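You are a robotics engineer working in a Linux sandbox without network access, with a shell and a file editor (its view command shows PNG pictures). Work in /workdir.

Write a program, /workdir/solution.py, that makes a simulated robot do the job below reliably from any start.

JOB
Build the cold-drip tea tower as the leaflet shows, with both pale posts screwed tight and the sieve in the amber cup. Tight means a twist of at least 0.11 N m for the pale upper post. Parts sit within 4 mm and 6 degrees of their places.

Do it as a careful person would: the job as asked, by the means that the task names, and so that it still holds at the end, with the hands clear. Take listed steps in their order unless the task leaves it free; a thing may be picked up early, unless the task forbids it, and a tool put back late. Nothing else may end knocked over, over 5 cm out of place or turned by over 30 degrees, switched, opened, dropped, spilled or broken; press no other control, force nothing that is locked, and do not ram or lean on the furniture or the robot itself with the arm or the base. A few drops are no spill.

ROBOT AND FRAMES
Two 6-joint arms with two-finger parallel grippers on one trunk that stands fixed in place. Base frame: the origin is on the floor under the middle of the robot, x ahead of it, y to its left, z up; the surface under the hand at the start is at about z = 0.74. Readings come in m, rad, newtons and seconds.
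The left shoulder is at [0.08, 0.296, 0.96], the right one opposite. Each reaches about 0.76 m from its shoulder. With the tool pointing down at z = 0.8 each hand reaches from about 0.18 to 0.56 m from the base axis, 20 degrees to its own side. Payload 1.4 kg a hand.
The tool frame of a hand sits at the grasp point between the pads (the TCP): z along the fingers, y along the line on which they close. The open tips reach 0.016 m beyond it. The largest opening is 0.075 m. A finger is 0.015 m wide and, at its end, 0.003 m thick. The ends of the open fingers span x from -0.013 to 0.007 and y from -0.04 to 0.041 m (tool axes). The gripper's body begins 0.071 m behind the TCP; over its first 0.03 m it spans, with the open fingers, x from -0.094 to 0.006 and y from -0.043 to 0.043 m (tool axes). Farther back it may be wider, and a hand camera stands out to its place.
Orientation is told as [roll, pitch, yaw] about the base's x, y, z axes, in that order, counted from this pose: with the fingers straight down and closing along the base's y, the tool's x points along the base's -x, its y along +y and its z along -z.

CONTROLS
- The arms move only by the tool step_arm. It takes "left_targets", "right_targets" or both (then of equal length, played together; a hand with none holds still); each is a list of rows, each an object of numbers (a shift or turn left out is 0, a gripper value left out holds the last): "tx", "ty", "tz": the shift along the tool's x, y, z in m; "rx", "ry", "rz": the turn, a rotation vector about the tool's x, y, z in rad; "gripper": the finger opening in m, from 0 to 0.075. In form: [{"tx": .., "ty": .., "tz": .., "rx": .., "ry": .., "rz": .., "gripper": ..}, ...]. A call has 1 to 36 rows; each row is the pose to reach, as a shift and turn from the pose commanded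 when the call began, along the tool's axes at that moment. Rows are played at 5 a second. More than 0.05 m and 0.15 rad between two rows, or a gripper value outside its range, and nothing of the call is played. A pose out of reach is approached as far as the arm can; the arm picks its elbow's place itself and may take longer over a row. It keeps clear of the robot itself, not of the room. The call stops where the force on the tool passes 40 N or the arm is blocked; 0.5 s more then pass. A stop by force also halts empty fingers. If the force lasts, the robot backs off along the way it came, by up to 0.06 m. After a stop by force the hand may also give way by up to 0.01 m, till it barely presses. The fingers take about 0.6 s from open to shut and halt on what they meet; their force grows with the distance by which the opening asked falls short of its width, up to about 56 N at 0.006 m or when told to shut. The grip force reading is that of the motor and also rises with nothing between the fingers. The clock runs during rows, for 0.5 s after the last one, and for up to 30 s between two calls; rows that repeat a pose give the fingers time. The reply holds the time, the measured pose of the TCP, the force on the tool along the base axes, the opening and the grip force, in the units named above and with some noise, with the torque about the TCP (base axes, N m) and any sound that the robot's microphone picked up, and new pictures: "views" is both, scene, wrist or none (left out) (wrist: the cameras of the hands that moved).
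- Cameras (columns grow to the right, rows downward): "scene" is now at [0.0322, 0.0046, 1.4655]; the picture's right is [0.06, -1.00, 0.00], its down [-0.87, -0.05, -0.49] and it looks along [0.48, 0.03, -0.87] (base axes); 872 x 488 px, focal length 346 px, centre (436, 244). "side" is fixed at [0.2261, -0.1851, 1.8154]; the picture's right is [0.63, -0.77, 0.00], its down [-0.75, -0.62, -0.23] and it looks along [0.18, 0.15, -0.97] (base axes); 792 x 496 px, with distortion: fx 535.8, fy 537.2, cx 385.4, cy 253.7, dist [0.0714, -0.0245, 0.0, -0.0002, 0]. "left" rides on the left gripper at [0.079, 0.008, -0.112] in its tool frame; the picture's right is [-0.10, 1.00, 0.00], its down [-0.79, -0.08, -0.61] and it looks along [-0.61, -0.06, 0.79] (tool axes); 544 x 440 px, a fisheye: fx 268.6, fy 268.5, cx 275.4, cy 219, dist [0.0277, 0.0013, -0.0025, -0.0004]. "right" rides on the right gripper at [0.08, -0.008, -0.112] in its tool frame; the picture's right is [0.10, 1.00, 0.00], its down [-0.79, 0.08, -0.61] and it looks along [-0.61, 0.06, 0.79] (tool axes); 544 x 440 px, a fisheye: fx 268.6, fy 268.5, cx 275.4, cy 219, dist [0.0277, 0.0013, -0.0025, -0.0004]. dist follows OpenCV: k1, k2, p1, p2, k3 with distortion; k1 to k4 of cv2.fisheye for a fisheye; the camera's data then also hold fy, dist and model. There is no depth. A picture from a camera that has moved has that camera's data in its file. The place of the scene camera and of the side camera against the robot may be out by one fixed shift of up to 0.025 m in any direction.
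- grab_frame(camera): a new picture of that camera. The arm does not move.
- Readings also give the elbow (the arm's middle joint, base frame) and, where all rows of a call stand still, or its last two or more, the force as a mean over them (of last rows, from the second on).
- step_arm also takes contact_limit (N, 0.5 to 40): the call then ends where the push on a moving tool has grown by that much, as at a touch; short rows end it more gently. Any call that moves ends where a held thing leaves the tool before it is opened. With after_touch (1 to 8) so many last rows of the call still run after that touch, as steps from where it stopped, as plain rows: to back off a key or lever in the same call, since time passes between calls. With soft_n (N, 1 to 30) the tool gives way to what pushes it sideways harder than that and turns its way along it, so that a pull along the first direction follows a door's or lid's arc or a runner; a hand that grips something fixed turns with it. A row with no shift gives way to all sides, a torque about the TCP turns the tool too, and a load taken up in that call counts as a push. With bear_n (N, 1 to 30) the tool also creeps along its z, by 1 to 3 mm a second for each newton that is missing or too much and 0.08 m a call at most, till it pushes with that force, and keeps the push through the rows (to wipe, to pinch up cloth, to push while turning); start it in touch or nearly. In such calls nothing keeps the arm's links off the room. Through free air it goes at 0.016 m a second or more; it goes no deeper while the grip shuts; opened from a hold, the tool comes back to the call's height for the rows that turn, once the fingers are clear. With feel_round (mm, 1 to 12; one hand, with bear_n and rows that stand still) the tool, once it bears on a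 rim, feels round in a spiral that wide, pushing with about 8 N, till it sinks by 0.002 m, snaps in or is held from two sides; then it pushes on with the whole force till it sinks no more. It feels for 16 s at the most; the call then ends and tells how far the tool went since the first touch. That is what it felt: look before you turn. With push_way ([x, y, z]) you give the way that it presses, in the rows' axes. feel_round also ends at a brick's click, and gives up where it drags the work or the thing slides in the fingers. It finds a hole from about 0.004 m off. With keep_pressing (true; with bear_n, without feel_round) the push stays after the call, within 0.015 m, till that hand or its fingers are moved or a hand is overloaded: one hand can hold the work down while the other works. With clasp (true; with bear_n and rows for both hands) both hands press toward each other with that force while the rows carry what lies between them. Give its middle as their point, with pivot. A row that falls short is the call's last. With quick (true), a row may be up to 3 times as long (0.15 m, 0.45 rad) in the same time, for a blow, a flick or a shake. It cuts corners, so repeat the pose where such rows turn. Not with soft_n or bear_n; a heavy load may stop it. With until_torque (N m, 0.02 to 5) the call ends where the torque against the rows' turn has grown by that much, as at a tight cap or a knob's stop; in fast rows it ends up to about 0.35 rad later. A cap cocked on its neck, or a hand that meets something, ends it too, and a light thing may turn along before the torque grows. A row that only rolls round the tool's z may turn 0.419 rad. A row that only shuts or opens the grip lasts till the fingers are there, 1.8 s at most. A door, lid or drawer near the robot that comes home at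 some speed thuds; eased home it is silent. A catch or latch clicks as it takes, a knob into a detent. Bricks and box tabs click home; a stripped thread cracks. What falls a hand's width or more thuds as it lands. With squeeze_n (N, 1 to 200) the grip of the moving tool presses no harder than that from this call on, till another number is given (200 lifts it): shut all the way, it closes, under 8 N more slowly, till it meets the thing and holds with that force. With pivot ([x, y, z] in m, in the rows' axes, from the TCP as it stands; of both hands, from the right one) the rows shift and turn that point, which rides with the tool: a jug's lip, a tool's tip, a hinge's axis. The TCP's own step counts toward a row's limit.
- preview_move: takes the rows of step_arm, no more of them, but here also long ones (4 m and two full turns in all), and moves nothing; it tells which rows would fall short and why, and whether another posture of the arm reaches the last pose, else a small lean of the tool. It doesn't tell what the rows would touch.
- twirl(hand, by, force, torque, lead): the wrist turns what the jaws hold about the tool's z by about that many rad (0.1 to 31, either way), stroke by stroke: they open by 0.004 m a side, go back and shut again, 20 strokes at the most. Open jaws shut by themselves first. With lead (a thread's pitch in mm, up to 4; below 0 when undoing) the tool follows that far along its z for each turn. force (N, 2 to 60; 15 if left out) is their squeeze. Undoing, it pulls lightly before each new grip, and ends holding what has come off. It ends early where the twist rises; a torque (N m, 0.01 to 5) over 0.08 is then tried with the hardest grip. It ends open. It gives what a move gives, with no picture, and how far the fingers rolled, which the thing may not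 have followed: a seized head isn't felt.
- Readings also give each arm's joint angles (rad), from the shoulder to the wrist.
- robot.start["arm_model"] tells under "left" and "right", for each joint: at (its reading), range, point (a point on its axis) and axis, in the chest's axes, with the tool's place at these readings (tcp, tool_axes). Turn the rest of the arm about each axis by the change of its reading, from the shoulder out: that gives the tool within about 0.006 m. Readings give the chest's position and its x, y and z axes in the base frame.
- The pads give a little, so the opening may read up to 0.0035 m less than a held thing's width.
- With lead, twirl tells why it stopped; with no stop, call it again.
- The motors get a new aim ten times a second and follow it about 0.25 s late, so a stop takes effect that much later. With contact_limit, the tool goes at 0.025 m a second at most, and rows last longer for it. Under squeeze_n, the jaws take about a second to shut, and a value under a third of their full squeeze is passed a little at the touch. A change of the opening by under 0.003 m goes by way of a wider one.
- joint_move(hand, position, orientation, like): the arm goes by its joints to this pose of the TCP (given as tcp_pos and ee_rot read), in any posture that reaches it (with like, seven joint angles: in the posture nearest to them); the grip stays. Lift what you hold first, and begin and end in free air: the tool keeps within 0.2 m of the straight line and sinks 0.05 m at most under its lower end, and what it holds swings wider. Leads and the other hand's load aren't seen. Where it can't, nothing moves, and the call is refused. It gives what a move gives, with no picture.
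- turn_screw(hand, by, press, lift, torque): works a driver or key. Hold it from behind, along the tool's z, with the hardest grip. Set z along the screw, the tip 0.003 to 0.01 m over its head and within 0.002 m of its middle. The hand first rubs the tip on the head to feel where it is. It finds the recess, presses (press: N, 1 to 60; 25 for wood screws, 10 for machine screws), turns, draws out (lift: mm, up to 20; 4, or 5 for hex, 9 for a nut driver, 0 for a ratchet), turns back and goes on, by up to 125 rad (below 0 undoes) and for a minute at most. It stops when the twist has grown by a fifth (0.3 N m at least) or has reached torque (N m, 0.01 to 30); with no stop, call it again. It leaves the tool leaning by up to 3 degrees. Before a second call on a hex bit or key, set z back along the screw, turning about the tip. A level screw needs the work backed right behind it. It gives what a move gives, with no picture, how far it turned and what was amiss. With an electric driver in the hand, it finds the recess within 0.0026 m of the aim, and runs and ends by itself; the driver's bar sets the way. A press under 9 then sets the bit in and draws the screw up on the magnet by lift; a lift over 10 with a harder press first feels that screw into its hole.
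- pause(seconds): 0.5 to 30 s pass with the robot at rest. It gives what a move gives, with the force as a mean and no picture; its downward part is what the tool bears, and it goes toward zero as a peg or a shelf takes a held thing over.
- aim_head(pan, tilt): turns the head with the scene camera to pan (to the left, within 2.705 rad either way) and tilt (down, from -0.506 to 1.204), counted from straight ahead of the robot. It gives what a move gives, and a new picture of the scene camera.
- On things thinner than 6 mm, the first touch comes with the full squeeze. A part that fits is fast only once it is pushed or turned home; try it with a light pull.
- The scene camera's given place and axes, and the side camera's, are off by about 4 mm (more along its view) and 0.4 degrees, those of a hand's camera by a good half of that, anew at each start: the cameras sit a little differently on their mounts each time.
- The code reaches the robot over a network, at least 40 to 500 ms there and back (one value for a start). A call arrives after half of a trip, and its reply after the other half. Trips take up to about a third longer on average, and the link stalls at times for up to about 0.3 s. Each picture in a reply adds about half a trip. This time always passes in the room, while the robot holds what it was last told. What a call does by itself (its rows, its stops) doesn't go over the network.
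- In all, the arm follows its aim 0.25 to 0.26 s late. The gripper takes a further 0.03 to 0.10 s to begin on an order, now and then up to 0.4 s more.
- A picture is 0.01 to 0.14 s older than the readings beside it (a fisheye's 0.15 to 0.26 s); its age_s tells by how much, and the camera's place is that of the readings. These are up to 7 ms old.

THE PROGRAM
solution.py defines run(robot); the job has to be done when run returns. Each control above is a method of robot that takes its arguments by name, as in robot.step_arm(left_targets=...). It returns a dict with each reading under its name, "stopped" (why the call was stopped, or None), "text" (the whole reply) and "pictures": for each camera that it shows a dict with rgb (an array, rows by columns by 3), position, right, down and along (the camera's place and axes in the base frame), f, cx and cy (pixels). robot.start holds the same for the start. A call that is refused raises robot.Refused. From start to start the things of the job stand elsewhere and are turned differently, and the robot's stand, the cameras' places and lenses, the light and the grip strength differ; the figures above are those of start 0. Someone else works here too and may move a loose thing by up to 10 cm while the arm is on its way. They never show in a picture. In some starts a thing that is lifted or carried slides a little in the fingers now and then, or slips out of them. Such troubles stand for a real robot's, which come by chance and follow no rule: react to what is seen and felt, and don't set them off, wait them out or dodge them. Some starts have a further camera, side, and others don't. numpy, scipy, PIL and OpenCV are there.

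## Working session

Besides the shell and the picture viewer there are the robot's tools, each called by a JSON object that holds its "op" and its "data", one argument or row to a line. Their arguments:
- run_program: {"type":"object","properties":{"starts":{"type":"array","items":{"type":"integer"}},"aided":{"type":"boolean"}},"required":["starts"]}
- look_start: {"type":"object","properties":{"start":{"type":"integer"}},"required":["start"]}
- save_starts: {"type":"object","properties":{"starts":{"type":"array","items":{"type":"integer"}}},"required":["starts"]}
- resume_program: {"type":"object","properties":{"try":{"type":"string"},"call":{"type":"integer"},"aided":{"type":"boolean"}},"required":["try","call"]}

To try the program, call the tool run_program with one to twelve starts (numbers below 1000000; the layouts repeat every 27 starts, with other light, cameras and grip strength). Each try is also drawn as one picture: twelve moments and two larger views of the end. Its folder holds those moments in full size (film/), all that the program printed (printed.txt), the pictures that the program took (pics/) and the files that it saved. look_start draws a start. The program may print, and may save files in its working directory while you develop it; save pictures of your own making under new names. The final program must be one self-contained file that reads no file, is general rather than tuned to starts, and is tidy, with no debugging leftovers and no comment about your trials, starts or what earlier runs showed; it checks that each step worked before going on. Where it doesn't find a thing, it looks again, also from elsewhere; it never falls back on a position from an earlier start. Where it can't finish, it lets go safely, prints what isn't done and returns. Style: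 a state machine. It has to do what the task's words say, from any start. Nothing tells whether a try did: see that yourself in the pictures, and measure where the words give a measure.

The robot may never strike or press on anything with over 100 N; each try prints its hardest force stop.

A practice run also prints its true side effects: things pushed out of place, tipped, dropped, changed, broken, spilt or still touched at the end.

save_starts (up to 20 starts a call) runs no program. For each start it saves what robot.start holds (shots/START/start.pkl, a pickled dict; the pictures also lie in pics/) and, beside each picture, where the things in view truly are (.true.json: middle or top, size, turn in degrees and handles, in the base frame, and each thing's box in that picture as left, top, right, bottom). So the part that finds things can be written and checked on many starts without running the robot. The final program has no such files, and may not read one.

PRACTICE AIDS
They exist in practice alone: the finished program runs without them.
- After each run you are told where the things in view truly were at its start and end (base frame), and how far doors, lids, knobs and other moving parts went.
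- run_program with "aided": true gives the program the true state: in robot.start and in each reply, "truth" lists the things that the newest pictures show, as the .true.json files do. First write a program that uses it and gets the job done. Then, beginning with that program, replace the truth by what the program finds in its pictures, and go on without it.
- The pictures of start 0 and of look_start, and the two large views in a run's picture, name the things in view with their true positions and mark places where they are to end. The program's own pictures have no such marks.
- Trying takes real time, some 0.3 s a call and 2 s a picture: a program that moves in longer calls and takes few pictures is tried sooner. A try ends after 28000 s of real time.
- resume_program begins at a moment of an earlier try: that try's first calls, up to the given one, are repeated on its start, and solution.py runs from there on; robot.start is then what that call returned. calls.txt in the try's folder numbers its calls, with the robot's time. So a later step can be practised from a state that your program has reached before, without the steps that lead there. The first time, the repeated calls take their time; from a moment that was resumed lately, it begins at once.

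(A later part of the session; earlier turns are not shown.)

```bash
cd /workdir; sed -n 1,760p solution.py
```

```text
"""Builds the cold-drip tea tower with both arms.

The program knows the shapes of the parts. It finds them in the pictures by colour and outline, and keeps one joint
estimate of all things, cameras and arm errors, which every new picture corrects. One hand carries a part while the
other watches from the side. The state machine is the class Job at the end of the file.
"""
import collections
import contextlib
import enum
import functools
import itertools
import os

# The matrices are small, so that further threads would only slow them down.
os.environ["OMP_NUM_THREADS"] = os.environ["OPENBLAS_NUM_THREADS"] = "1"

import cv2
import numpy as np
from scipy.spatial import ConvexHull
from scipy.spatial.distance import cdist
from scipy.spatial.transform import Rotation

cv2.setNumThreads(1)

# ---------------------------------------------------------------- poses and kinematics

TABLE = 0.74
MM, DEG = 0.001, np.pi / 180
SIDE = {"left": 1.0, "right": -1.0}
DOWN = np.diag([-1.0, 1.0, -1.0])
UP = np.array([0.0, 0.0, 1.0])
UPPER_ARM, FOREARM, FOREARM_BEND = 0.264, np.hypot(0.245, 0.06), np.arctan2(0.06, 0.245)
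JOINT_AXES = (2, 1, 1, 1, 0, 2)
JOINT_LOW = np.array([-1.9, -1.45, 0.25, -1.49, -1.49, -2.01])
JOINT_HIGH = np.array([1.9, 2.0, 2.95, 1.49, 1.49, 2.01])
RANDOM = np.random.default_rng(0)


def norm(v):
    return np.sqrt((v * v).sum(-1))


def unit(v):
    v = np.asarray(v, float)
    return v / (norm(v)[..., None] + 1e-12)


def pose(R, p):
    R, p = np.asarray(R, float), np.asarray(p, float)
    T = np.zeros(np.broadcast_shapes(R.shape[:-2], p.shape[:-1]) + (4, 4))
    T[..., :3, :3], T[..., :3, 3], T[..., 3, 3] = R, p, 1
    return T


def turn(axis, angle):
    """The pose that turns about a coordinate axis (0, 1 or 2)."""
    angle = np.asarray(angle, float)
    T = np.zeros(angle.shape + (4, 4))
    i, j = (axis + 1) % 3, (axis + 2) % 3
    T[..., axis, axis] = T[..., 3, 3] = 1
    T[..., i, i] = T[..., j, j] = np.cos(angle)
    T[..., j, i], T[..., i, j] = np.sin(angle), -np.sin(angle)
    return T


def shift(x=0.0, y=0.0, z=0.0):
    return pose(np.eye(3), np.stack(np.broadcast_arrays(x, y, z), -1))


def inv(T):
    Rt = np.swapaxes(T[..., :3, :3], -1, -2)
    return pose(Rt, -(Rt @ T[..., :3, 3:])[..., 0])


def apply(T, points):
    """Points (n, 3) under one pose or a stack of poses."""
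    return points @ np.swapaxes(T[..., :3, :3], -1, -2) + T[..., None, :3, 3]


def twist(v):
    """The pose with shift v[:3] and rotation vector v[3:]."""
    return pose(Rotation.from_rotvec(v[..., 3:]).as_matrix(), v[..., :3])


def between(A, B):
    """Shift and rotation vector from pose A to pose B, in A's axes."""
    D = inv(A) @ B
    return np.concatenate([D[..., :3, 3], Rotation.from_matrix(D[..., :3, :3]).as_rotvec()], -1)


def nudge(T, v):
    """T shifted by v[:3] and turned by v[3:] about its own origin, both in the outer axes."""
    return pose(twist(v)[..., :3, :3] @ T[:3, :3], T[:3, 3] + v[..., :3])


def adjoint(R, p):
    """Maps a twist given in axes R at point p to the outer axes and origin."""
    A = np.zeros((6, 6))
    A[:3, :3] = A[3:, 3:] = R
    A[:3, 3:] = np.cross(p, R.T).T
    return A


def lean(T):
    """The angle between a pose's z axis and the vertical."""
    return np.arccos(np.clip(T[..., 2, 2], -1, 1))


def heading(T):
    return np.arctan2(T[..., 1, 0], T[..., 0, 0])


def upright(T):
    return shift(*T[:3, 3]) @ turn(2, heading(T))


def wrap(angle, period=2 * np.pi):
    return (angle + period / 2) % period - period / 2


def tool_pose(point, azimuth=0.0, tilt=0.0, spin=0.0):
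    """The tool at a point, leaning by tilt from straight down so that it points along azimuth."""
    return pose(np.eye(3), point) @ turn(2, azimuth) @ turn(1, -tilt) @ turn(2, spin) @ pose(DOWN, np.zeros(3))


def shoulder(side):
    return np.array([0.06, 0.3 * SIDE[side], 0.96])


def links(side, q, stand=0.0):
    """The frames of the six links and of the tool for joint angles q, with the shoulder shifted by stand."""
    offsets = (shoulder(side) + stand, (0.02, 0, 0), (0, 0, UPPER_ARM), (0.245, 0, 0.06), (0, 0, -0.074), (0, 0, 0))
    angles = q - np.array([0, 0, np.pi / 2, np.pi / 2, 0, 0])
    T, frames = np.eye(4), []
    for k in range(6):
        T = T @ shift(*offsets[k]) @ turn(JOINT_AXES[k], angles[..., k])
        frames.append(T)
    return frames + [T @ pose(DOWN, (-0.044, 0, -0.1663))]


def jacobian(frames):
    """The tool's twist in the room by each joint's turn, from the frames of the links."""
    axes = np.array([frame[:3, axis] for frame, axis in zip(frames, JOINT_AXES)])
    return np.c_[np.cross([frame[:3, 3] for frame in frames[:6]], axes), axes].T


def joints(side, T, stand=0.0):
    """Joint angles for tool poses, with NaN where a pose is out of reach."""
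    R = T[..., :3, :3]
    wrist = T[..., :3, 3] + R @ np.array([-0.044, 0, -0.1663]) - shoulder(side) - stand
    swing = np.arctan2(wrist[..., 1], wrist[..., 0])
    M = turn(2, -swing)[..., :3, :3] @ R @ DOWN
    pitch = np.arctan2(M[..., 0, 2], M[..., 2, 2])
    r = np.hypot(wrist[..., 0], wrist[..., 1]) + 0.074 * np.sin(pitch) - 0.02
    z = wrist[..., 2] + 0.074 * np.cos(pitch)
    c = (r * r + z * z - UPPER_ARM ** 2 - FOREARM ** 2) / (2 * UPPER_ARM * FOREARM)
    bend = np.arccos(np.where(abs(c) <= 1, c, np.nan))
    lift = np.arctan2(r, z) - np.arctan2(FOREARM * np.sin(bend), UPPER_ARM + FOREARM * np.cos(bend))
    elbow = bend + FOREARM_BEND
    return np.stack([swing, lift, elbow, pitch - lift - elbow + np.pi, -np.arcsin(np.clip(M[..., 1, 2], -1, 1)),
                     np.arctan2(M[..., 1, 0], M[..., 1, 1])], -1)


def joint_room(q):
    """The least angle left to a joint's end or to the stretched elbow; negative out of reach."""
    room = np.minimum((q - JOINT_LOW).min(-1), (JOINT_HIGH - q).min(-1))
    return np.nan_to_num(np.minimum(room, 0.5 * (q[..., 2] - FOREARM_BEND - 0.2)), nan=-1.0)


# ---------------------------------------------------------------- the shapes of things

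# How red, green and blue usually change from the inside of an outline to its outside.
NEUTRAL, DARK, HOLLOW = (0, 0, 0), (1, 1, 1), (-1, -1, -1)
BLUE, AMBER, BRASS, WHITE = (1, 0, -0.3), (-0.2, 0.6, 0.8), (-0.5, -0.6, 0.7), (0, -0.3, -1)
# Colours against the table's, as logarithms of brightness, red to green and blue to green; then their tolerances.
COLOURS = {
    "walnut": (-0.65, 0.05, 0.21, 0.5, 0.09, 0.1),
    "maple": (-0.1, 0.0, 0.02, 0.4, 0.06, 0.08),
    "amber": (-0.8, 0.42, -0.3, 0.45, 0.2, 0.25),
    "blue": (-0.4, -0.57, 0.72, 0.4, 0.17, 0.2),
    "glass": (0.1, -0.22, 0.28, 0.25, 0.1, 0.11),
    "white": (0.45, -0.25, 0.39, 0.25, 0.06, 0.07),
    "black": (-0.8, -0.22, 0.37, 0.45, 0.1, 0.12),
}


class Shape:
    """A rigid body as solids (for clearance and hiding) and edges (for matching), all in mm."""

    def __init__(self, name, tone=NEUTRAL, opaque=True, spacing=2.0, tilts=(0,), good_fit=0.5):
        """tilts lists how the body may lean at rest, in degrees; good_fit is the share of its edges that must show."""
        self.name, self.tone, self.opaque, self.spacing, self.good_fit = name, tone, opaque, spacing, good_fit
        self.tilts, self.fold = np.array(tilts) * DEG, 1
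        self.solids = np.zeros((0, 8))
        self.curves = np.zeros((0, 17))
        self.walls, self.marks = [], []

    def paint(self, colour, xs, ys, zs):
        """Adds a grid of points that show in a colour; the last colour is that of the outline."""
        self.marks.append((colour, np.array(list(itertools.product(xs, ys, zs))) * MM))
        return self

    def solid(self, z0, z1, r=0.0, hole=None, half=(0, 0), at=(0, 0)):
        """Adds an upright prism: a rectangle widened by r, with a round hole if given."""
        row = [*at, (z0 + z1) / 2, *half, (z1 - z0) / 2, r, hole or -1e3]
        self.solids = np.vstack([self.solids, np.array(row) * MM])
        centre, reach = self.solids[:, :3], self.solids[:, 3:6] + self.solids[:, 6:7] * [1, 1, 0]
        self.low, self.high = (centre - reach).min(0), (centre + reach).max(0)
        self.middle, self.radius = (self.low + self.high) / 2, norm(self.high - self.low) / 2
        return self

    def curve(self, points, along, faces, outline=1.0, crease=0.0, tone=None, keep=None):
        """Adds an edge between two faces, with its weights as an outline and as a crease."""
        columns = [points * MM, along, *faces, unit(self.tone if tone is None else tone), [outline, crease]]
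        rows = np.hstack([np.broadcast_to(c, (len(points), np.shape(c)[-1])) for c in columns])
        self.curves = np.vstack([self.curves, rows if keep is None else rows[keep(points)]])

    def line(self, a, b, faces, **looks):
        a, b = np.array(a, float), np.array(b, float)
        n = max(2, int(norm(b - a) / self.spacing))
        self.curve(a + (np.arange(n)[:, None] + 0.5) / n * (b - a), unit(b - a), faces, **looks)

    def lathe(self, profile, sides=0, half=(0, 0), at=(0, 0), ribs=0.0, **looks):
        """Adds the edges of a profile of (radius, height, crease weight), swept round or with flat sides.

        The profile has the material on its left; its first and last corner get no edge of their own.
        """
        corners = np.array([c[:2] for c in profile], float)
        steps = unit(np.diff(corners, axis=0))
        normals = np.c_[steps[:, 1], -steps[:, 0]]
        centre = np.array([*at, 0.0])

        def outward(angle, radial=1.0, up=0.0):
            return np.stack(np.broadcast_arrays(radial * np.cos(angle), radial * np.sin(angle), up), -1)

        def corner(k, r, z):
            angle = (k + 0.5) * 2 * np.pi / sides
            return centre + outward(angle, r / np.cos(np.pi / sides), z) + np.sign(outward(angle)) * [*half, 0]

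        for i in range(1, len(profile) - 1):
            r, z, crease = profile[i]
            convex = steps[i - 1, 0] * steps[i, 1] >= steps[i - 1, 1] * steps[i, 0]
            weights = dict(looks, outline=float(convex), crease=crease)
            for k in range(sides):
                faces = [outward(k * 2 * np.pi / sides, *n) for n in normals[i - 1:i + 1]]
                self.line(corner(k - 1, r, z), corner(k, r, z), faces, **weights)
            if not sides:
                angle = np.linspace(0, 2 * np.pi, max(12, int(2 * np.pi * r / self.spacing)), endpoint=False)
                faces = [outward(angle, *n) for n in normals[i - 1:i + 1]]
                self.curve(centre + outward(angle, r, z), outward(angle + np.pi / 2), faces, **weights)
        for a, b, n in zip(corners, corners[1:], normals):
            if n[0] < 0.3 or b[1] - a[1] < 2.5:
                continue
            for k in range(sides):
                faces = [outward(j * 2 * np.pi / sides, *n) for j in (k, k + 1)]
                self.line(corner(k, *a), corner(k, *b), faces, crease=ribs, **looks)
            if not sides:
                self.walls.append((centre * MM, a * MM, b * MM, unit(looks.get("tone", self.tone))))
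        return self

    def distance(self, points):
        """The signed distance of points (in the shape's frame) from its solids."""
        x, y, z = points[..., 0], points[..., 1], points[..., 2]
        least = np.full(x.shape, np.inf)
        for cx, cy, cz, hx, hy, hz, r, hole in self.solids:
            dx, dy, dz = abs(x - cx) - hx, abs(y - cy) - hy, abs(z - cz) - hz
            flat = np.hypot(np.maximum(dx, 0), np.maximum(dy, 0)) + np.minimum(np.maximum(dx, dy), 0) - r
            if hole > 0:
                flat = np.maximum(flat, hole - np.hypot(x - cx, y - cy))
            least = np.minimum(least, np.hypot(np.maximum(flat, 0), np.maximum(dz, 0))
                               + np.minimum(np.maximum(flat, dz), 0))
        return least

    def spheres(self):
        """Spheres (centre and radius) that stand in for the shape while it is carried."""
        axes = [np.arange(a + 2 * MM, b, 2 * MM) for a, b in zip(self.low, self.high)]
        points = np.stack(np.meshgrid(*axes), -1).reshape(-1, 3)
        depth = -self.distance(points)
        points, depth, balls = points[depth > 0], depth[depth > 0], []
        while len(points):
            k = depth.argmax()
            balls.append((*points[k], depth[k] + MM))
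            far = norm(points - points[k]) > depth[k] + 8 * MM
            points, depth = points[far], depth[far]
        return np.array(balls)

    def edges(self, eye):
        """The edge points that face an eye: rows of point, tangent, outward way, tone, weight, is outline."""
        c = self.curves
        sight = unit(eye - c[:, :3])
        first, second = (c[:, 6:9] * sight).sum(1), (c[:, 9:12] * sight).sum(1)
        outline = first * second <= 0
        weight = np.where(outline, c[:, 15], c[:, 16] * np.where(first > 0, 1.0, 0.0 if self.opaque else 0.5))
        weight = weight * (abs((c[:, 3:6] * sight).sum(1)) < 0.97)
        rows = [np.c_[c[:, :6], c[:, 6:9] + c[:, 9:12], c[:, 12:15] * outline[:, None], weight, outline]]
        for centre, a, b, tone in self.walls:
            offset = eye - centre
            touch = (a[0] + (b[0] - a[0]) / (b[1] - a[1]) * (eye[2] - a[1])) / (norm(offset[:2]) + 1e-9)
            if abs(touch) < 0.97:
                n = max(2, int(norm(b - a) / (self.spacing * MM)))
                r, z = (a + (np.arange(n)[:, None] + 0.5) / n * (b - a)).T
                for angle in np.arctan2(offset[1], offset[0]) + np.arccos(touch) * np.array([-1, 1]):
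                    out = np.array([np.cos(angle), np.sin(angle), 0])
                    rest = np.r_[unit((b[0] - a[0]) * out + (b[1] - a[1]) * UP), out, tone, 1.0, 1.0]
                    rows.append(np.c_[centre + r[:, None] * out + z[:, None] * UP, np.tile(rest, (n, 1))])
        rows = np.vstack(rows)
        return rows[rows[:, 12] > 0]


class Finger(Shape):
    """A finger in the tool's axes, with its pad at y = 0 and its back toward +y."""

    ALONG = np.array([-71, -55, -40, -20, -13, 0, 14.5]) * MM
    REAR = np.array([-94, -90, -61, -35, -27, -15, -4]) * MM
    BACK = np.array([24, 24, 18, 9.6, 6.7, 4.4, 2.2]) * MM
    FRONT = 0.0075

    def __init__(self):
        super().__init__("finger", DARK, opaque=False)
        self.solid(-71, 15, half=(51, 12.5), at=(-43.5, 12))
        self.line((7.5, 21.3, -48), (7.5, 6.7, -13), ((1, 0, 0), (-1, 0.01, 0)))
        self.line((7.5, 6.7, -13), (7.5, 2.3, 12), ((1, 0, 0), (-1, 0.01, 0)))
        self.line((7.5, 0.6, 13.3), (7.5, 1.5, 13.3), ((1, 0, 0), (0, 0, 1)), outline=2.0)
        self.line((-34.5, 0.9, -20), (-14.5, -0.8, 0), ((0, -1, 0), (0, 0.99, 0)))
        self.line((-14.5, -0.8, 0), (-5, -0.5, 12), ((0, -1, 0), (0, 0.99, 0)))

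    def distance(self, points):
        x, y, z = points[..., 0], points[..., 1], points[..., 2]
        return np.max([x - self.FRONT, 0.7 * (np.interp(z, self.ALONG, self.REAR) - x), -y,
                       y - np.interp(z, self.ALONG, self.BACK), z - self.ALONG[-1], self.ALONG[0] - z], 0)

< truncated lines 334-454 >
...shape.lathe([(0, 0), (7, 0, 0.2), (7, 16)], 4, ribs=0.2)
    shape.lathe([(7, 16), (10.5, 16, 0.2), (10.5, 96.3, 0.3), (0, 96.3)], 8, ribs=0.2)
    shape.lathe([(10.5, 96.3), (3.65, 96.3, 0.6), (3.65, 118.6, 0), (2.5, 120.3, 0), (0, 120.3)], tone=NEUTRAL)
    shape.paint("walnut", (-4, 4), (-4, 4), (28, 48, 68, 88))
    by_stud = fingertips(7.3, (108, 114), cost=2)
    return part(shape, grips(21, (60, 80)) + fingertips(21, (22, 45, 64, 78, 89)) + by_stud, 8, 4, 40)


def make_pale_post():
    shape = Shape("pale post", tilts=(0, 90)).solid(0, 77.6, 10.6).solid(77.6, 94, 3.8)
    shape.lathe([(0, 0), (11, 0, 0.5), (11, 13.6, 0.8), (11, 14.6)], tone=BRASS)
    shape.lathe([(10.5, 13.6), (10.5, 77.5, 0.4), (0, 77.5)], 8, ribs=0.3)
    shape.lathe([(10.5, 77.5), (3.8, 77.5, 0.6), (3.8, 90.5, 0), (2.6, 93.1, 0), (0, 93.1)], tone=BRASS)
    shape.paint("maple", (-4, 4), (-4, 4), (24, 46, 68))
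    return part(shape, grips(21, (42, 60)) + fingertips(21, (7, 24, 40, 56, 70)), 8, WAYS, 40)


def make_yoke():
    def off_bar(points):
        return (abs(points[:, 1]) > 12.4) | (abs(points[:, 0]) > SPAN)

    shape = Shape("yoke", DARK, good_fit=0.45).solid(0, 11.6, 29.9, hole=21.9)
    shape.lathe([(22, 0), (29.9, 0, 0.3), (29.9, 11.5, 0.3), (22, 11.5)], keep=off_bar)
    shape.lathe([(30, 11.5), (21.9, 11.5, 0.3), (21.9, 0, 0.3), (30, 0)])
    for k in (-1, 1):
        end = (k * SPAN, 0)
        shape.solid(0, 11.6, 14.4, hole=4.9, at=end).solid(0, 11.6, half=(14, 11.9), at=(k * 39, 0))
        shape.lathe([(5, 0), (14.4, 0, 0.3), (14.4, 11.5, 0.3), (5, 11.5)], at=end, keep=off_bar)
        shape.lathe([(14, 11.5), (4.9, 11.5, 0.6), (4.9, 0, 0.6), (14, 0)], at=end, tone=NEUTRAL)
        for y, (z, up) in itertools.product((-1, 1), ((0.3, -1), (11.2, 1))):
            shape.line((k * 29, y * 11.85, z), (k * 52, y * 11.85, z), ((0, y, 0), (0, 0, up)), crease=0.3)
    tilts = (0, 15, 30, 38, 45)
    manners = grips(59.5, (8.5, 10.5), (9,), 0, range(-50, 51, 10), tilts)
    manners += [m for x in (-SPAN, SPAN) for m in grips(28.7, (8.5, 10.5), (9,), x, range(-30, 31, 10), tilts)]
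    manners += [m for x in (-48, 48) for m in grips(57, (8.5, 10.5), (9,), x, (80, 90, 100), (0, 15, 30, 45, 55))]
    shape.paint("walnut", (-70, -52, -42, -32, 32, 42, 52, 70), (-7, 7), [9]).paint("walnut", (-9, 9), (-24, 24), [9])
    return part(shape, manners, 2, 2, 50)


def make_board():
    shape = Shape("board", WHITE, spacing=5).solid(0, 7.5, half=(135, 100))
    for k in (-1, 1):
        shape.solid(0, 10.6, half=(2, 99), at=(k * 132.2, 0)).solid(0, 10.6, half=(134, 2), at=(0, k * 97))
    shape.paint("white", (-122, -60, 0, 60, 122), (-87, -30, 30, 87), [8])
    return shape.lathe([(-9, 0), (0, 0, 0), (0, 10.6, 0), (-4, 10.6)], 4, (134.2, 99.1))


def make_rack():
    shape = Shape("rack", spacing=3).solid(8, 26, half=(49.7, 17.8), at=(-65, 65))
    return shape.lathe([(0, 8), (0, 25.7, 1), (-9, 25.7)], 4, (49.7, 17.8), (-65, 65))


def make_stand():
    shape = Shape("stand").solid(8, 19.5, 22.1, hole=8.8, at=(87.5, 47.2))
    return shape.lathe([(22.1, 8), (22.1, 19.1, 1), (8.8, 19.1, 1), (8.8, 8)], at=(87.5, 47.2))


def make_leaflet(top=53):
    shape = Shape("leaflet", opaque=False, spacing=8)
    for k in range(8):
        front = -96 + (top + 96) * k / 8
        shape.solid(33 * k, 33 * (k + 1), half=(210, (96 - front) / 2), at=(0, (96 + front) / 2))
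    corners = np.array([(-210, -96, 4), (210, -96, 4), (210, top, 265), (-210, top, 265)])
    face = unit((0, -261, top + 96))
    for a, b in zip(corners, np.roll(corners, -1, 0)):
        out = unit(np.cross(b - a, face))
        shape.line(a, b, (0.02 * out + face, 0.02 * out - face), tone=WHITE)
    for colour, xs, z in (("walnut", (118, 132, 180, 194), 22), ("walnut", (118, 132, 180, 194), 50),
                          ("white", (-200, -112, -8, 95), 15), ("white", (-200, -112, -8, 95, 200), 110),
                          ("white", (130, 165, 200), 250)):
        shape.paint(colour, xs, [-96 + (top + 96) * z / 265], [z])
    return shape


BEAKER, CUP, FLASK, LID, SIEVE = make_beaker(), make_cup(), make_flask(), make_lid(), make_sieve()
PLINTH, DARK_POST, PALE_POST, YOKE = make_plinth(), make_dark_post(), make_pale_post(), make_yoke()
BOARD, RACK, STAND, LEAFLET = make_board(), make_rack(), make_stand(), make_leaflet()
GLASS, FIXTURES = (BEAKER, CUP, FLASK), (BOARD, RACK, STAND)

# A step puts a part at a pose in the frame of the plinth or of parts of earlier steps, which it enters that deep.
Step = collections.namedtuple("Step", "name shape on at entry")
STEPS = [Step(name, shape, on, shift(x * MM, 0, z * MM), entry * MM) for name, shape, on, x, z, entry in (
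    ("beaker", BEAKER, ("plinth",), 0, 26, 5),
    ("first dark post", DARK_POST, ("plinth",), SPAN, 9.5, 16.5),
    ("second dark post", DARK_POST, ("plinth",), -SPAN, 9.5, 16.5),
    ("lower yoke", YOKE, ("first dark post", "second dark post"), 0, 96.3, 25),
    ("first pale post", PALE_POST, ("first dark post",), 0, 113.5, 8),
    ("second pale post", PALE_POST, ("second dark post",), 0, 113.5, 8),
    ("amber cup", CUP, ("lower yoke",), 0, -10, 22),
    ("sieve", SIEVE, ("amber cup",), 0, 26.3, 34),
    ("upper yoke", YOKE, ("first pale post", "second pale post"), 0, 77.6, 16),
    ("blue flask", FLASK, ("upper yoke",), 0, -11.5, 23),
    ("lid", LID, ("blue flask",), 0, 66, 7),
)]
SCREWED_DOWN = 108.4 * MM


# ---------------------------------------------------------------- what the program believes


class Belief:
    """A joint Gaussian over the corrections of all things, hands and cameras."""

    def __init__(self):
        self.mean, self.cov = np.zeros(0), np.zeros((0, 0))

    def add(self, cov):
        n, k = len(self.mean), len(cov)
        self.mean, self.cov = np.pad(self.mean, (0, k)), np.pad(self.cov, (0, k))
        self.cov[n:, n:] = cov
        return slice(n, n + k)

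    def derive(self, slot, G):
        """Makes the error of a part of the state G times the error of the whole."""
        self.cov[slot] = G @ self.cov
        self.cov[:, slot] = self.cov @ G.T

    def fade(self, slot, keep, sigmas):
        """Lets a part of the state drift toward zero mean and these sigmas."""
        self.mean[slot] *= keep
        self.cov[slot] *= keep[:, None]
        self.cov[:, slot] *= keep
        self.cov[slot, slot] += np.diag((1 - keep ** 2) * sigmas ** 2)


def unsure(shifts, turns):
    """The covariance of a pose that is unsure by these mm and degrees along and about its axes."""
    return np.diag(np.square(np.r_[np.array(shifts) * MM, np.array(turns) * DEG]) + 1e-12)


def spread(across, height, tilt, yaw):
    return unsure((across, across, height), (tilt, tilt, yaw))


class Body:
    """A rigid thing or a camera: a pose in its parent's frame (or the room's) with an unsure correction."""

    def __init__(self, belief, name, shape=None):
        self.belief, self.name, self.shape = belief, name, shape
        self.slot = belief.add(np.zeros((6, 6)))
        self.base, self.parent = None, None

    def put(self, T, cov, parent=None, frame=None, motion=None):
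        """Sets the pose in the room anew; from now on the body moves with its parent.

        Besides cov, the pose has the errors of the parent or else those that a motion tells.
        """
        self.base, self.parent = (inv(parent.world()) @ T if parent else T), parent
        self.belief.mean[self.slot] = 0
        shared = parent.motion() if parent else np.zeros((6, len(self.belief.mean)))
        motion = shared if motion is None else motion
        self.belief.derive(self.slot, np.linalg.solve(self.own_motion(), motion - shared))
        self.loosen(cov, frame)
        return self

    def attach(self, parent):
        """Lets the body move with another parent, or with none, from where it is."""
        return self.put(self.world(), np.zeros((6, 6)), parent, motion=self.motion())

    def loosen(self, cov, frame=None):
        """Makes the pose less sure, by a covariance in the given frame or in the room's axes."""
        frame = shift(*self.world()[:3, 3]) if frame is None else frame
        A = np.linalg.solve(self.own_motion(), adjoint(frame[:3, :3], frame[:3, 3]))
        self.belief.cov[self.slot, self.slot] += A @ cov @ A.T

    def known(self):
        return self.base is not None and (not isinstance(self.parent, Body) or self.parent.known())

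    def local(self):
        return nudge(self.base, self.belief.mean[self.slot])

    def world(self):
        return self.parent.world() @ self.local() if self.parent else self.local()

    def own_motion(self):
        return adjoint(self.parent.world()[:3, :3] if self.parent else np.eye(3), self.world()[:3, 3])

    def motion(self):
        """How the body's twist in the room depends on the state."""
        A = self.parent.motion() if self.parent else np.zeros((6, len(self.belief.mean)))
        A[:, self.slot] += self.own_motion()
        return A


class Hand:
    """An arm's readings and how the true arm differs from them: by its stand, by offsets, by sag and by play.

    The offsets are large in the wrist, but the stand makes up for them at a usual place of the tool.
    """

    USUAL_PLACE, USUAL_ERROR = np.array([0.33, 0.3, 0.9]), 3.5 * MM
    OFFSET = np.array([0.6, 0.45, 0.45, 2.8, 1.8, 2.8]) * DEG
    SAG, SAG_SIGMA = np.array([0.07, 0.15, 0.3]) * DEG, np.array([0.04, 0.12, 0.4]) * DEG
    PLAY = np.array([0.15, 0.12, 0.15, 0.4, 0.4, 0.25]) * DEG
    MASSES = ((1, (0, 0, 0.132), 1.47), (2, (0.12, 0, 0.05), 0.98), (3, (0, 0, -0.05), 0.47),
              (4, (0, 0, -0.02), 0.4), (5, (0, 0, -0.08), 0.7))

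    def __init__(self, belief, side, reply):
        self.belief, self.side, self.held = belief, side, None
        place = self.USUAL_PLACE * [1, SIDE[side], 1]
        usual = joints(side, tool_pose(place))
        self.offset, self.stand = belief.add(np.diag(self.OFFSET ** 2)), belief.add(np.zeros((3, 3)))
        made_up = np.zeros((3, len(belief.mean)))
        made_up[:, self.offset] = -(adjoint(np.eye(3), -place) @ jacobian(links(side, usual)))[:3] * [0, 0, 0, 1, 1, 1]
        belief.derive(self.stand, made_up)
        belief.cov[self.stand, self.stand] += self.USUAL_ERROR ** 2 * np.eye(3)
        self.sag, self.play = belief.add(np.diag(self.SAG_SIGMA ** 2)), belief.add(np.diag(self.PLAY ** 2))
        self.usual_loads = self.loads(usual)
        self.note(reply)
        self.seen_at, self.command = self.q, self.read
        mount = inv(self.read) @ picture_pose(reply["pictures"][side])
        self.pads = [Body(belief, "finger", FINGER) for _ in range(2)]
        self.camera = Body(belief, side).put(self.world() @ mount, spread(2.5, 2.5, 0.3, 0.3), self)

    def note(self, reply):
        rotation = Rotation.from_euler("xyz", reply[self.side + "_ee_rot"]).as_matrix()
        self.read = pose(rotation @ DOWN, reply[self.side + "_tcp_pos"])
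        self.q = joints(self.side, self.read)
        self.gap = reply[self.side + "_finger_gap"]

    def drift(self):
        """The play in the joints changes as they move, and what was learnt of their offsets holds less well."""
        keep = 0.97 * np.exp(-abs(self.q - self.seen_at) / 0.1)
        self.belief.fade(self.play, keep, self.PLAY)
        self.belief.cov[self.offset, self.offset] += np.diag((1 - keep) * (0.2 * self.PLAY) ** 2)
        self.seen_at = self.q

    def loads(self, q):
        """The torques of the arm's weight on its three pitching joints."""
        frames = links(self.side, q)
        torques = np.zeros(q.shape[:-1] + (3,))
        for j, (k, centre, mass) in itertools.product((1, 2, 3), self.MASSES):
            if k >= j:
                lever = apply(frames[k], np.array([centre]))[..., 0, :] - frames[j][..., :3, 3]
                torques[..., j - 1] += 9.81 * mass * (lever * frames[0][..., :3, 0]).sum(-1)
        return torques

    def error(self, q):
        mean = self.belief.mean
        error = np.zeros(q.shape) + mean[self.offset] + mean[self.play]
        error[..., 1:4] += (self.SAG + mean[self.sag]) * (self.loads(q) - self.usual_loads)
        return error

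    def true_q(self):
        return self.q + self.error(self.q)

    def links(self, q):
        return links(self.side, q, self.belief.mean[self.stand])

    def joints(self, T):
        return joints(self.side, T, self.belief.mean[self.stand])

    def world(self):
        return self.links(self.true_q())[-1]

    def reading(self, q):
        """The joint readings at which the true joints are at q."""
        return q - self.error(q - self.error(q))

    def motion(self):
        J, A = jacobian(self.links(self.true_q())), np.zeros((6, len(self.belief.mean)))
        A[:3, self.stand] = np.eye(3)
        A[:, self.offset], A[:, self.play], A[:, self.sag] = J, J, J[:, 1:4] * (self.loads(self.q) - self.usual_loads)
        return A

    def finger_poses(self, T):
        return [T @ np.diag([1.0, k, 1.0, 1.0]) @ shift(y=self.gap / 2) for k in (1, -1)]

    def screens(self, T):
        """What the gripper hides with the tool at pose T, as shapes with their poses and margins."""
        return [(PALM, T, MM)] + [(FINGER, finger, 1.5 * MM) for finger in self.finger_poses(T)]

    def balls(self, q, gap=None):
        """Centres and radii of spheres on the arm at true joints q; the fingers' too if a gap is given."""
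        frames = self.links(q)
        groups = [(k, np.array(balls) * MM) for k, balls in ARM_BALLS.items()]
        groups.append((6, np.array([CAMERA_BALL]) * [1, SIDE[self.side], 1, 1] * MM))
        if gap is not None:
            groups += [(6, (FINGER.spheres + [0, gap / 2, 0, 0]) * [1, k, 1, 1]) for k in (1, -1)]
        return (np.concatenate([apply(frames[k], balls[:, :3]) for k, balls in groups], -2),
                np.concatenate([balls[:, 3] for _, balls in groups]))


def picture_pose(picture):
    u, _, v = np.linalg.svd(np.c_[picture["right"], picture["down"], picture["along"]])
    return pose(u @ v, picture["position"])


# ---------------------------------------------------------------- matching shapes to pictures


class View:
    """A picture with the camera that took it."""

    def __init__(self, picture, camera):
        self.camera, self.rgb = camera, picture["rgb"]
        self.focal = np.array([picture["f"], picture.get("fy", picture["f"])])
        self.centre = np.array([picture["cx"], picture["cy"]])
        self.fisheye = picture["dist"] if picture.get("model") == "fisheye" else None
        self.image = cv2.GaussianBlur(self.rgb.astype(np.float32), (0, 0), 0.6)
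        lit = cv2.morphologyEx((self.rgb.max(2) > 12).astype(np.uint8), cv2.MORPH_CLOSE, np.ones((9, 9)))
        self.valid = cv2.erode(lit, np.ones((7, 7)), borderValue=0)

    def pixels(self, points):
        """Where points, given in the camera's frame, show in the picture."""
        if self.fisheye is None:
            return points[..., :2] / np.maximum(points[..., 2:], 1e-3) * self.focal + self.centre
```

```bash
cd /workdir; ls runs; ls runs/029*
```

```text
003_start2
004_start2
005_start2
005_start29
006_start12
006_start17
006_start3
006_start5
007_start3
008_start3
008_start8
009_start3
009_start8
010_start17
010_start3
010_start9
011_start2
011_start3
012_start3
013_start3
014_start3
014_start8
015_start3
015_start8
016_start3
017_start3
018_start3
018_start9
019_start9
020_start0
020_start1
020_start10
020_start13
020_start14
020_start15
020_start2
020_start20
020_start4
020_start6
020_start7
020_start8
021_start27
021_start28
021_start34
021_start35
021_start37
021_start40
021_start41
021_start42
021_start45
021_start47
021_start50
021_start53
023_start3
023_start8
024_start62
024_start64
024_start69
024_start74
024_start77
024_start80
025_start56
025_start57
025_start58
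025_start59
025_start60
025_start63
026_start119
026_start147
026_start178
026_start206
026_start235
026_start264
027_start319
027_start348
027_start376
027_start393
027_start428
027_start432
028_start500
028_start503
028_start506
028_start509
028_start512
028_start515
029_start622
029_start655
029_start688
029_start716
029_start747
029_start771
runs/029_start622:
calls.txt
film
film.png
pics
printed.txt
solution.py

runs/029_start655:
calls.txt
film
film.png
pics
printed.txt
solution.py

runs/029_start688:
calls.txt
film
film.png
pics
printed.txt
solution.py

runs/029_start716:
calls.txt
film
film.png
pics
printed.txt
solution.py

runs/029_start747:
calls.txt
film
film.png
pics
printed.txt
solution.py

runs/029_start771:
calls.txt
film
film.png
pics
printed.txt
solution.py
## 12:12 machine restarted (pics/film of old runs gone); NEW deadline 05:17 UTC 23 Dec
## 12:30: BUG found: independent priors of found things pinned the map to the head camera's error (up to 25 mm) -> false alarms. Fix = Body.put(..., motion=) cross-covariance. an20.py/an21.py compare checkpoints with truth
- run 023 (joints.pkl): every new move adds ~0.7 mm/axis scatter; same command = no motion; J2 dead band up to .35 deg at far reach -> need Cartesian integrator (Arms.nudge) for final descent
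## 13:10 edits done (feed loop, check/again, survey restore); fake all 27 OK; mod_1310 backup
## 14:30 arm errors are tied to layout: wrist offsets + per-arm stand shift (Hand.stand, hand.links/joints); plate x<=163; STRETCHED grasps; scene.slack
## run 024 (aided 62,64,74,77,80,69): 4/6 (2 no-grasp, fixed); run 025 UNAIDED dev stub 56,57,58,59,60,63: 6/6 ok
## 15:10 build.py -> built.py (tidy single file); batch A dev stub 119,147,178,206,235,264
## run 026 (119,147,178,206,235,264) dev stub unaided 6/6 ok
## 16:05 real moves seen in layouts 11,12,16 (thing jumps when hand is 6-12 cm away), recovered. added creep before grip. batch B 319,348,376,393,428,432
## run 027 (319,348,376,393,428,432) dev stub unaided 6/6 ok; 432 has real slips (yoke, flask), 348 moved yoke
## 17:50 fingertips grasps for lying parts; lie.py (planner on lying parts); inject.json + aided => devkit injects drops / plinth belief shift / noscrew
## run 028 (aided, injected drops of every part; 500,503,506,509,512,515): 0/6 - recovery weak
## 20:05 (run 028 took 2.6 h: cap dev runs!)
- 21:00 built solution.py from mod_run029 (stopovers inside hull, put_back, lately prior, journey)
```

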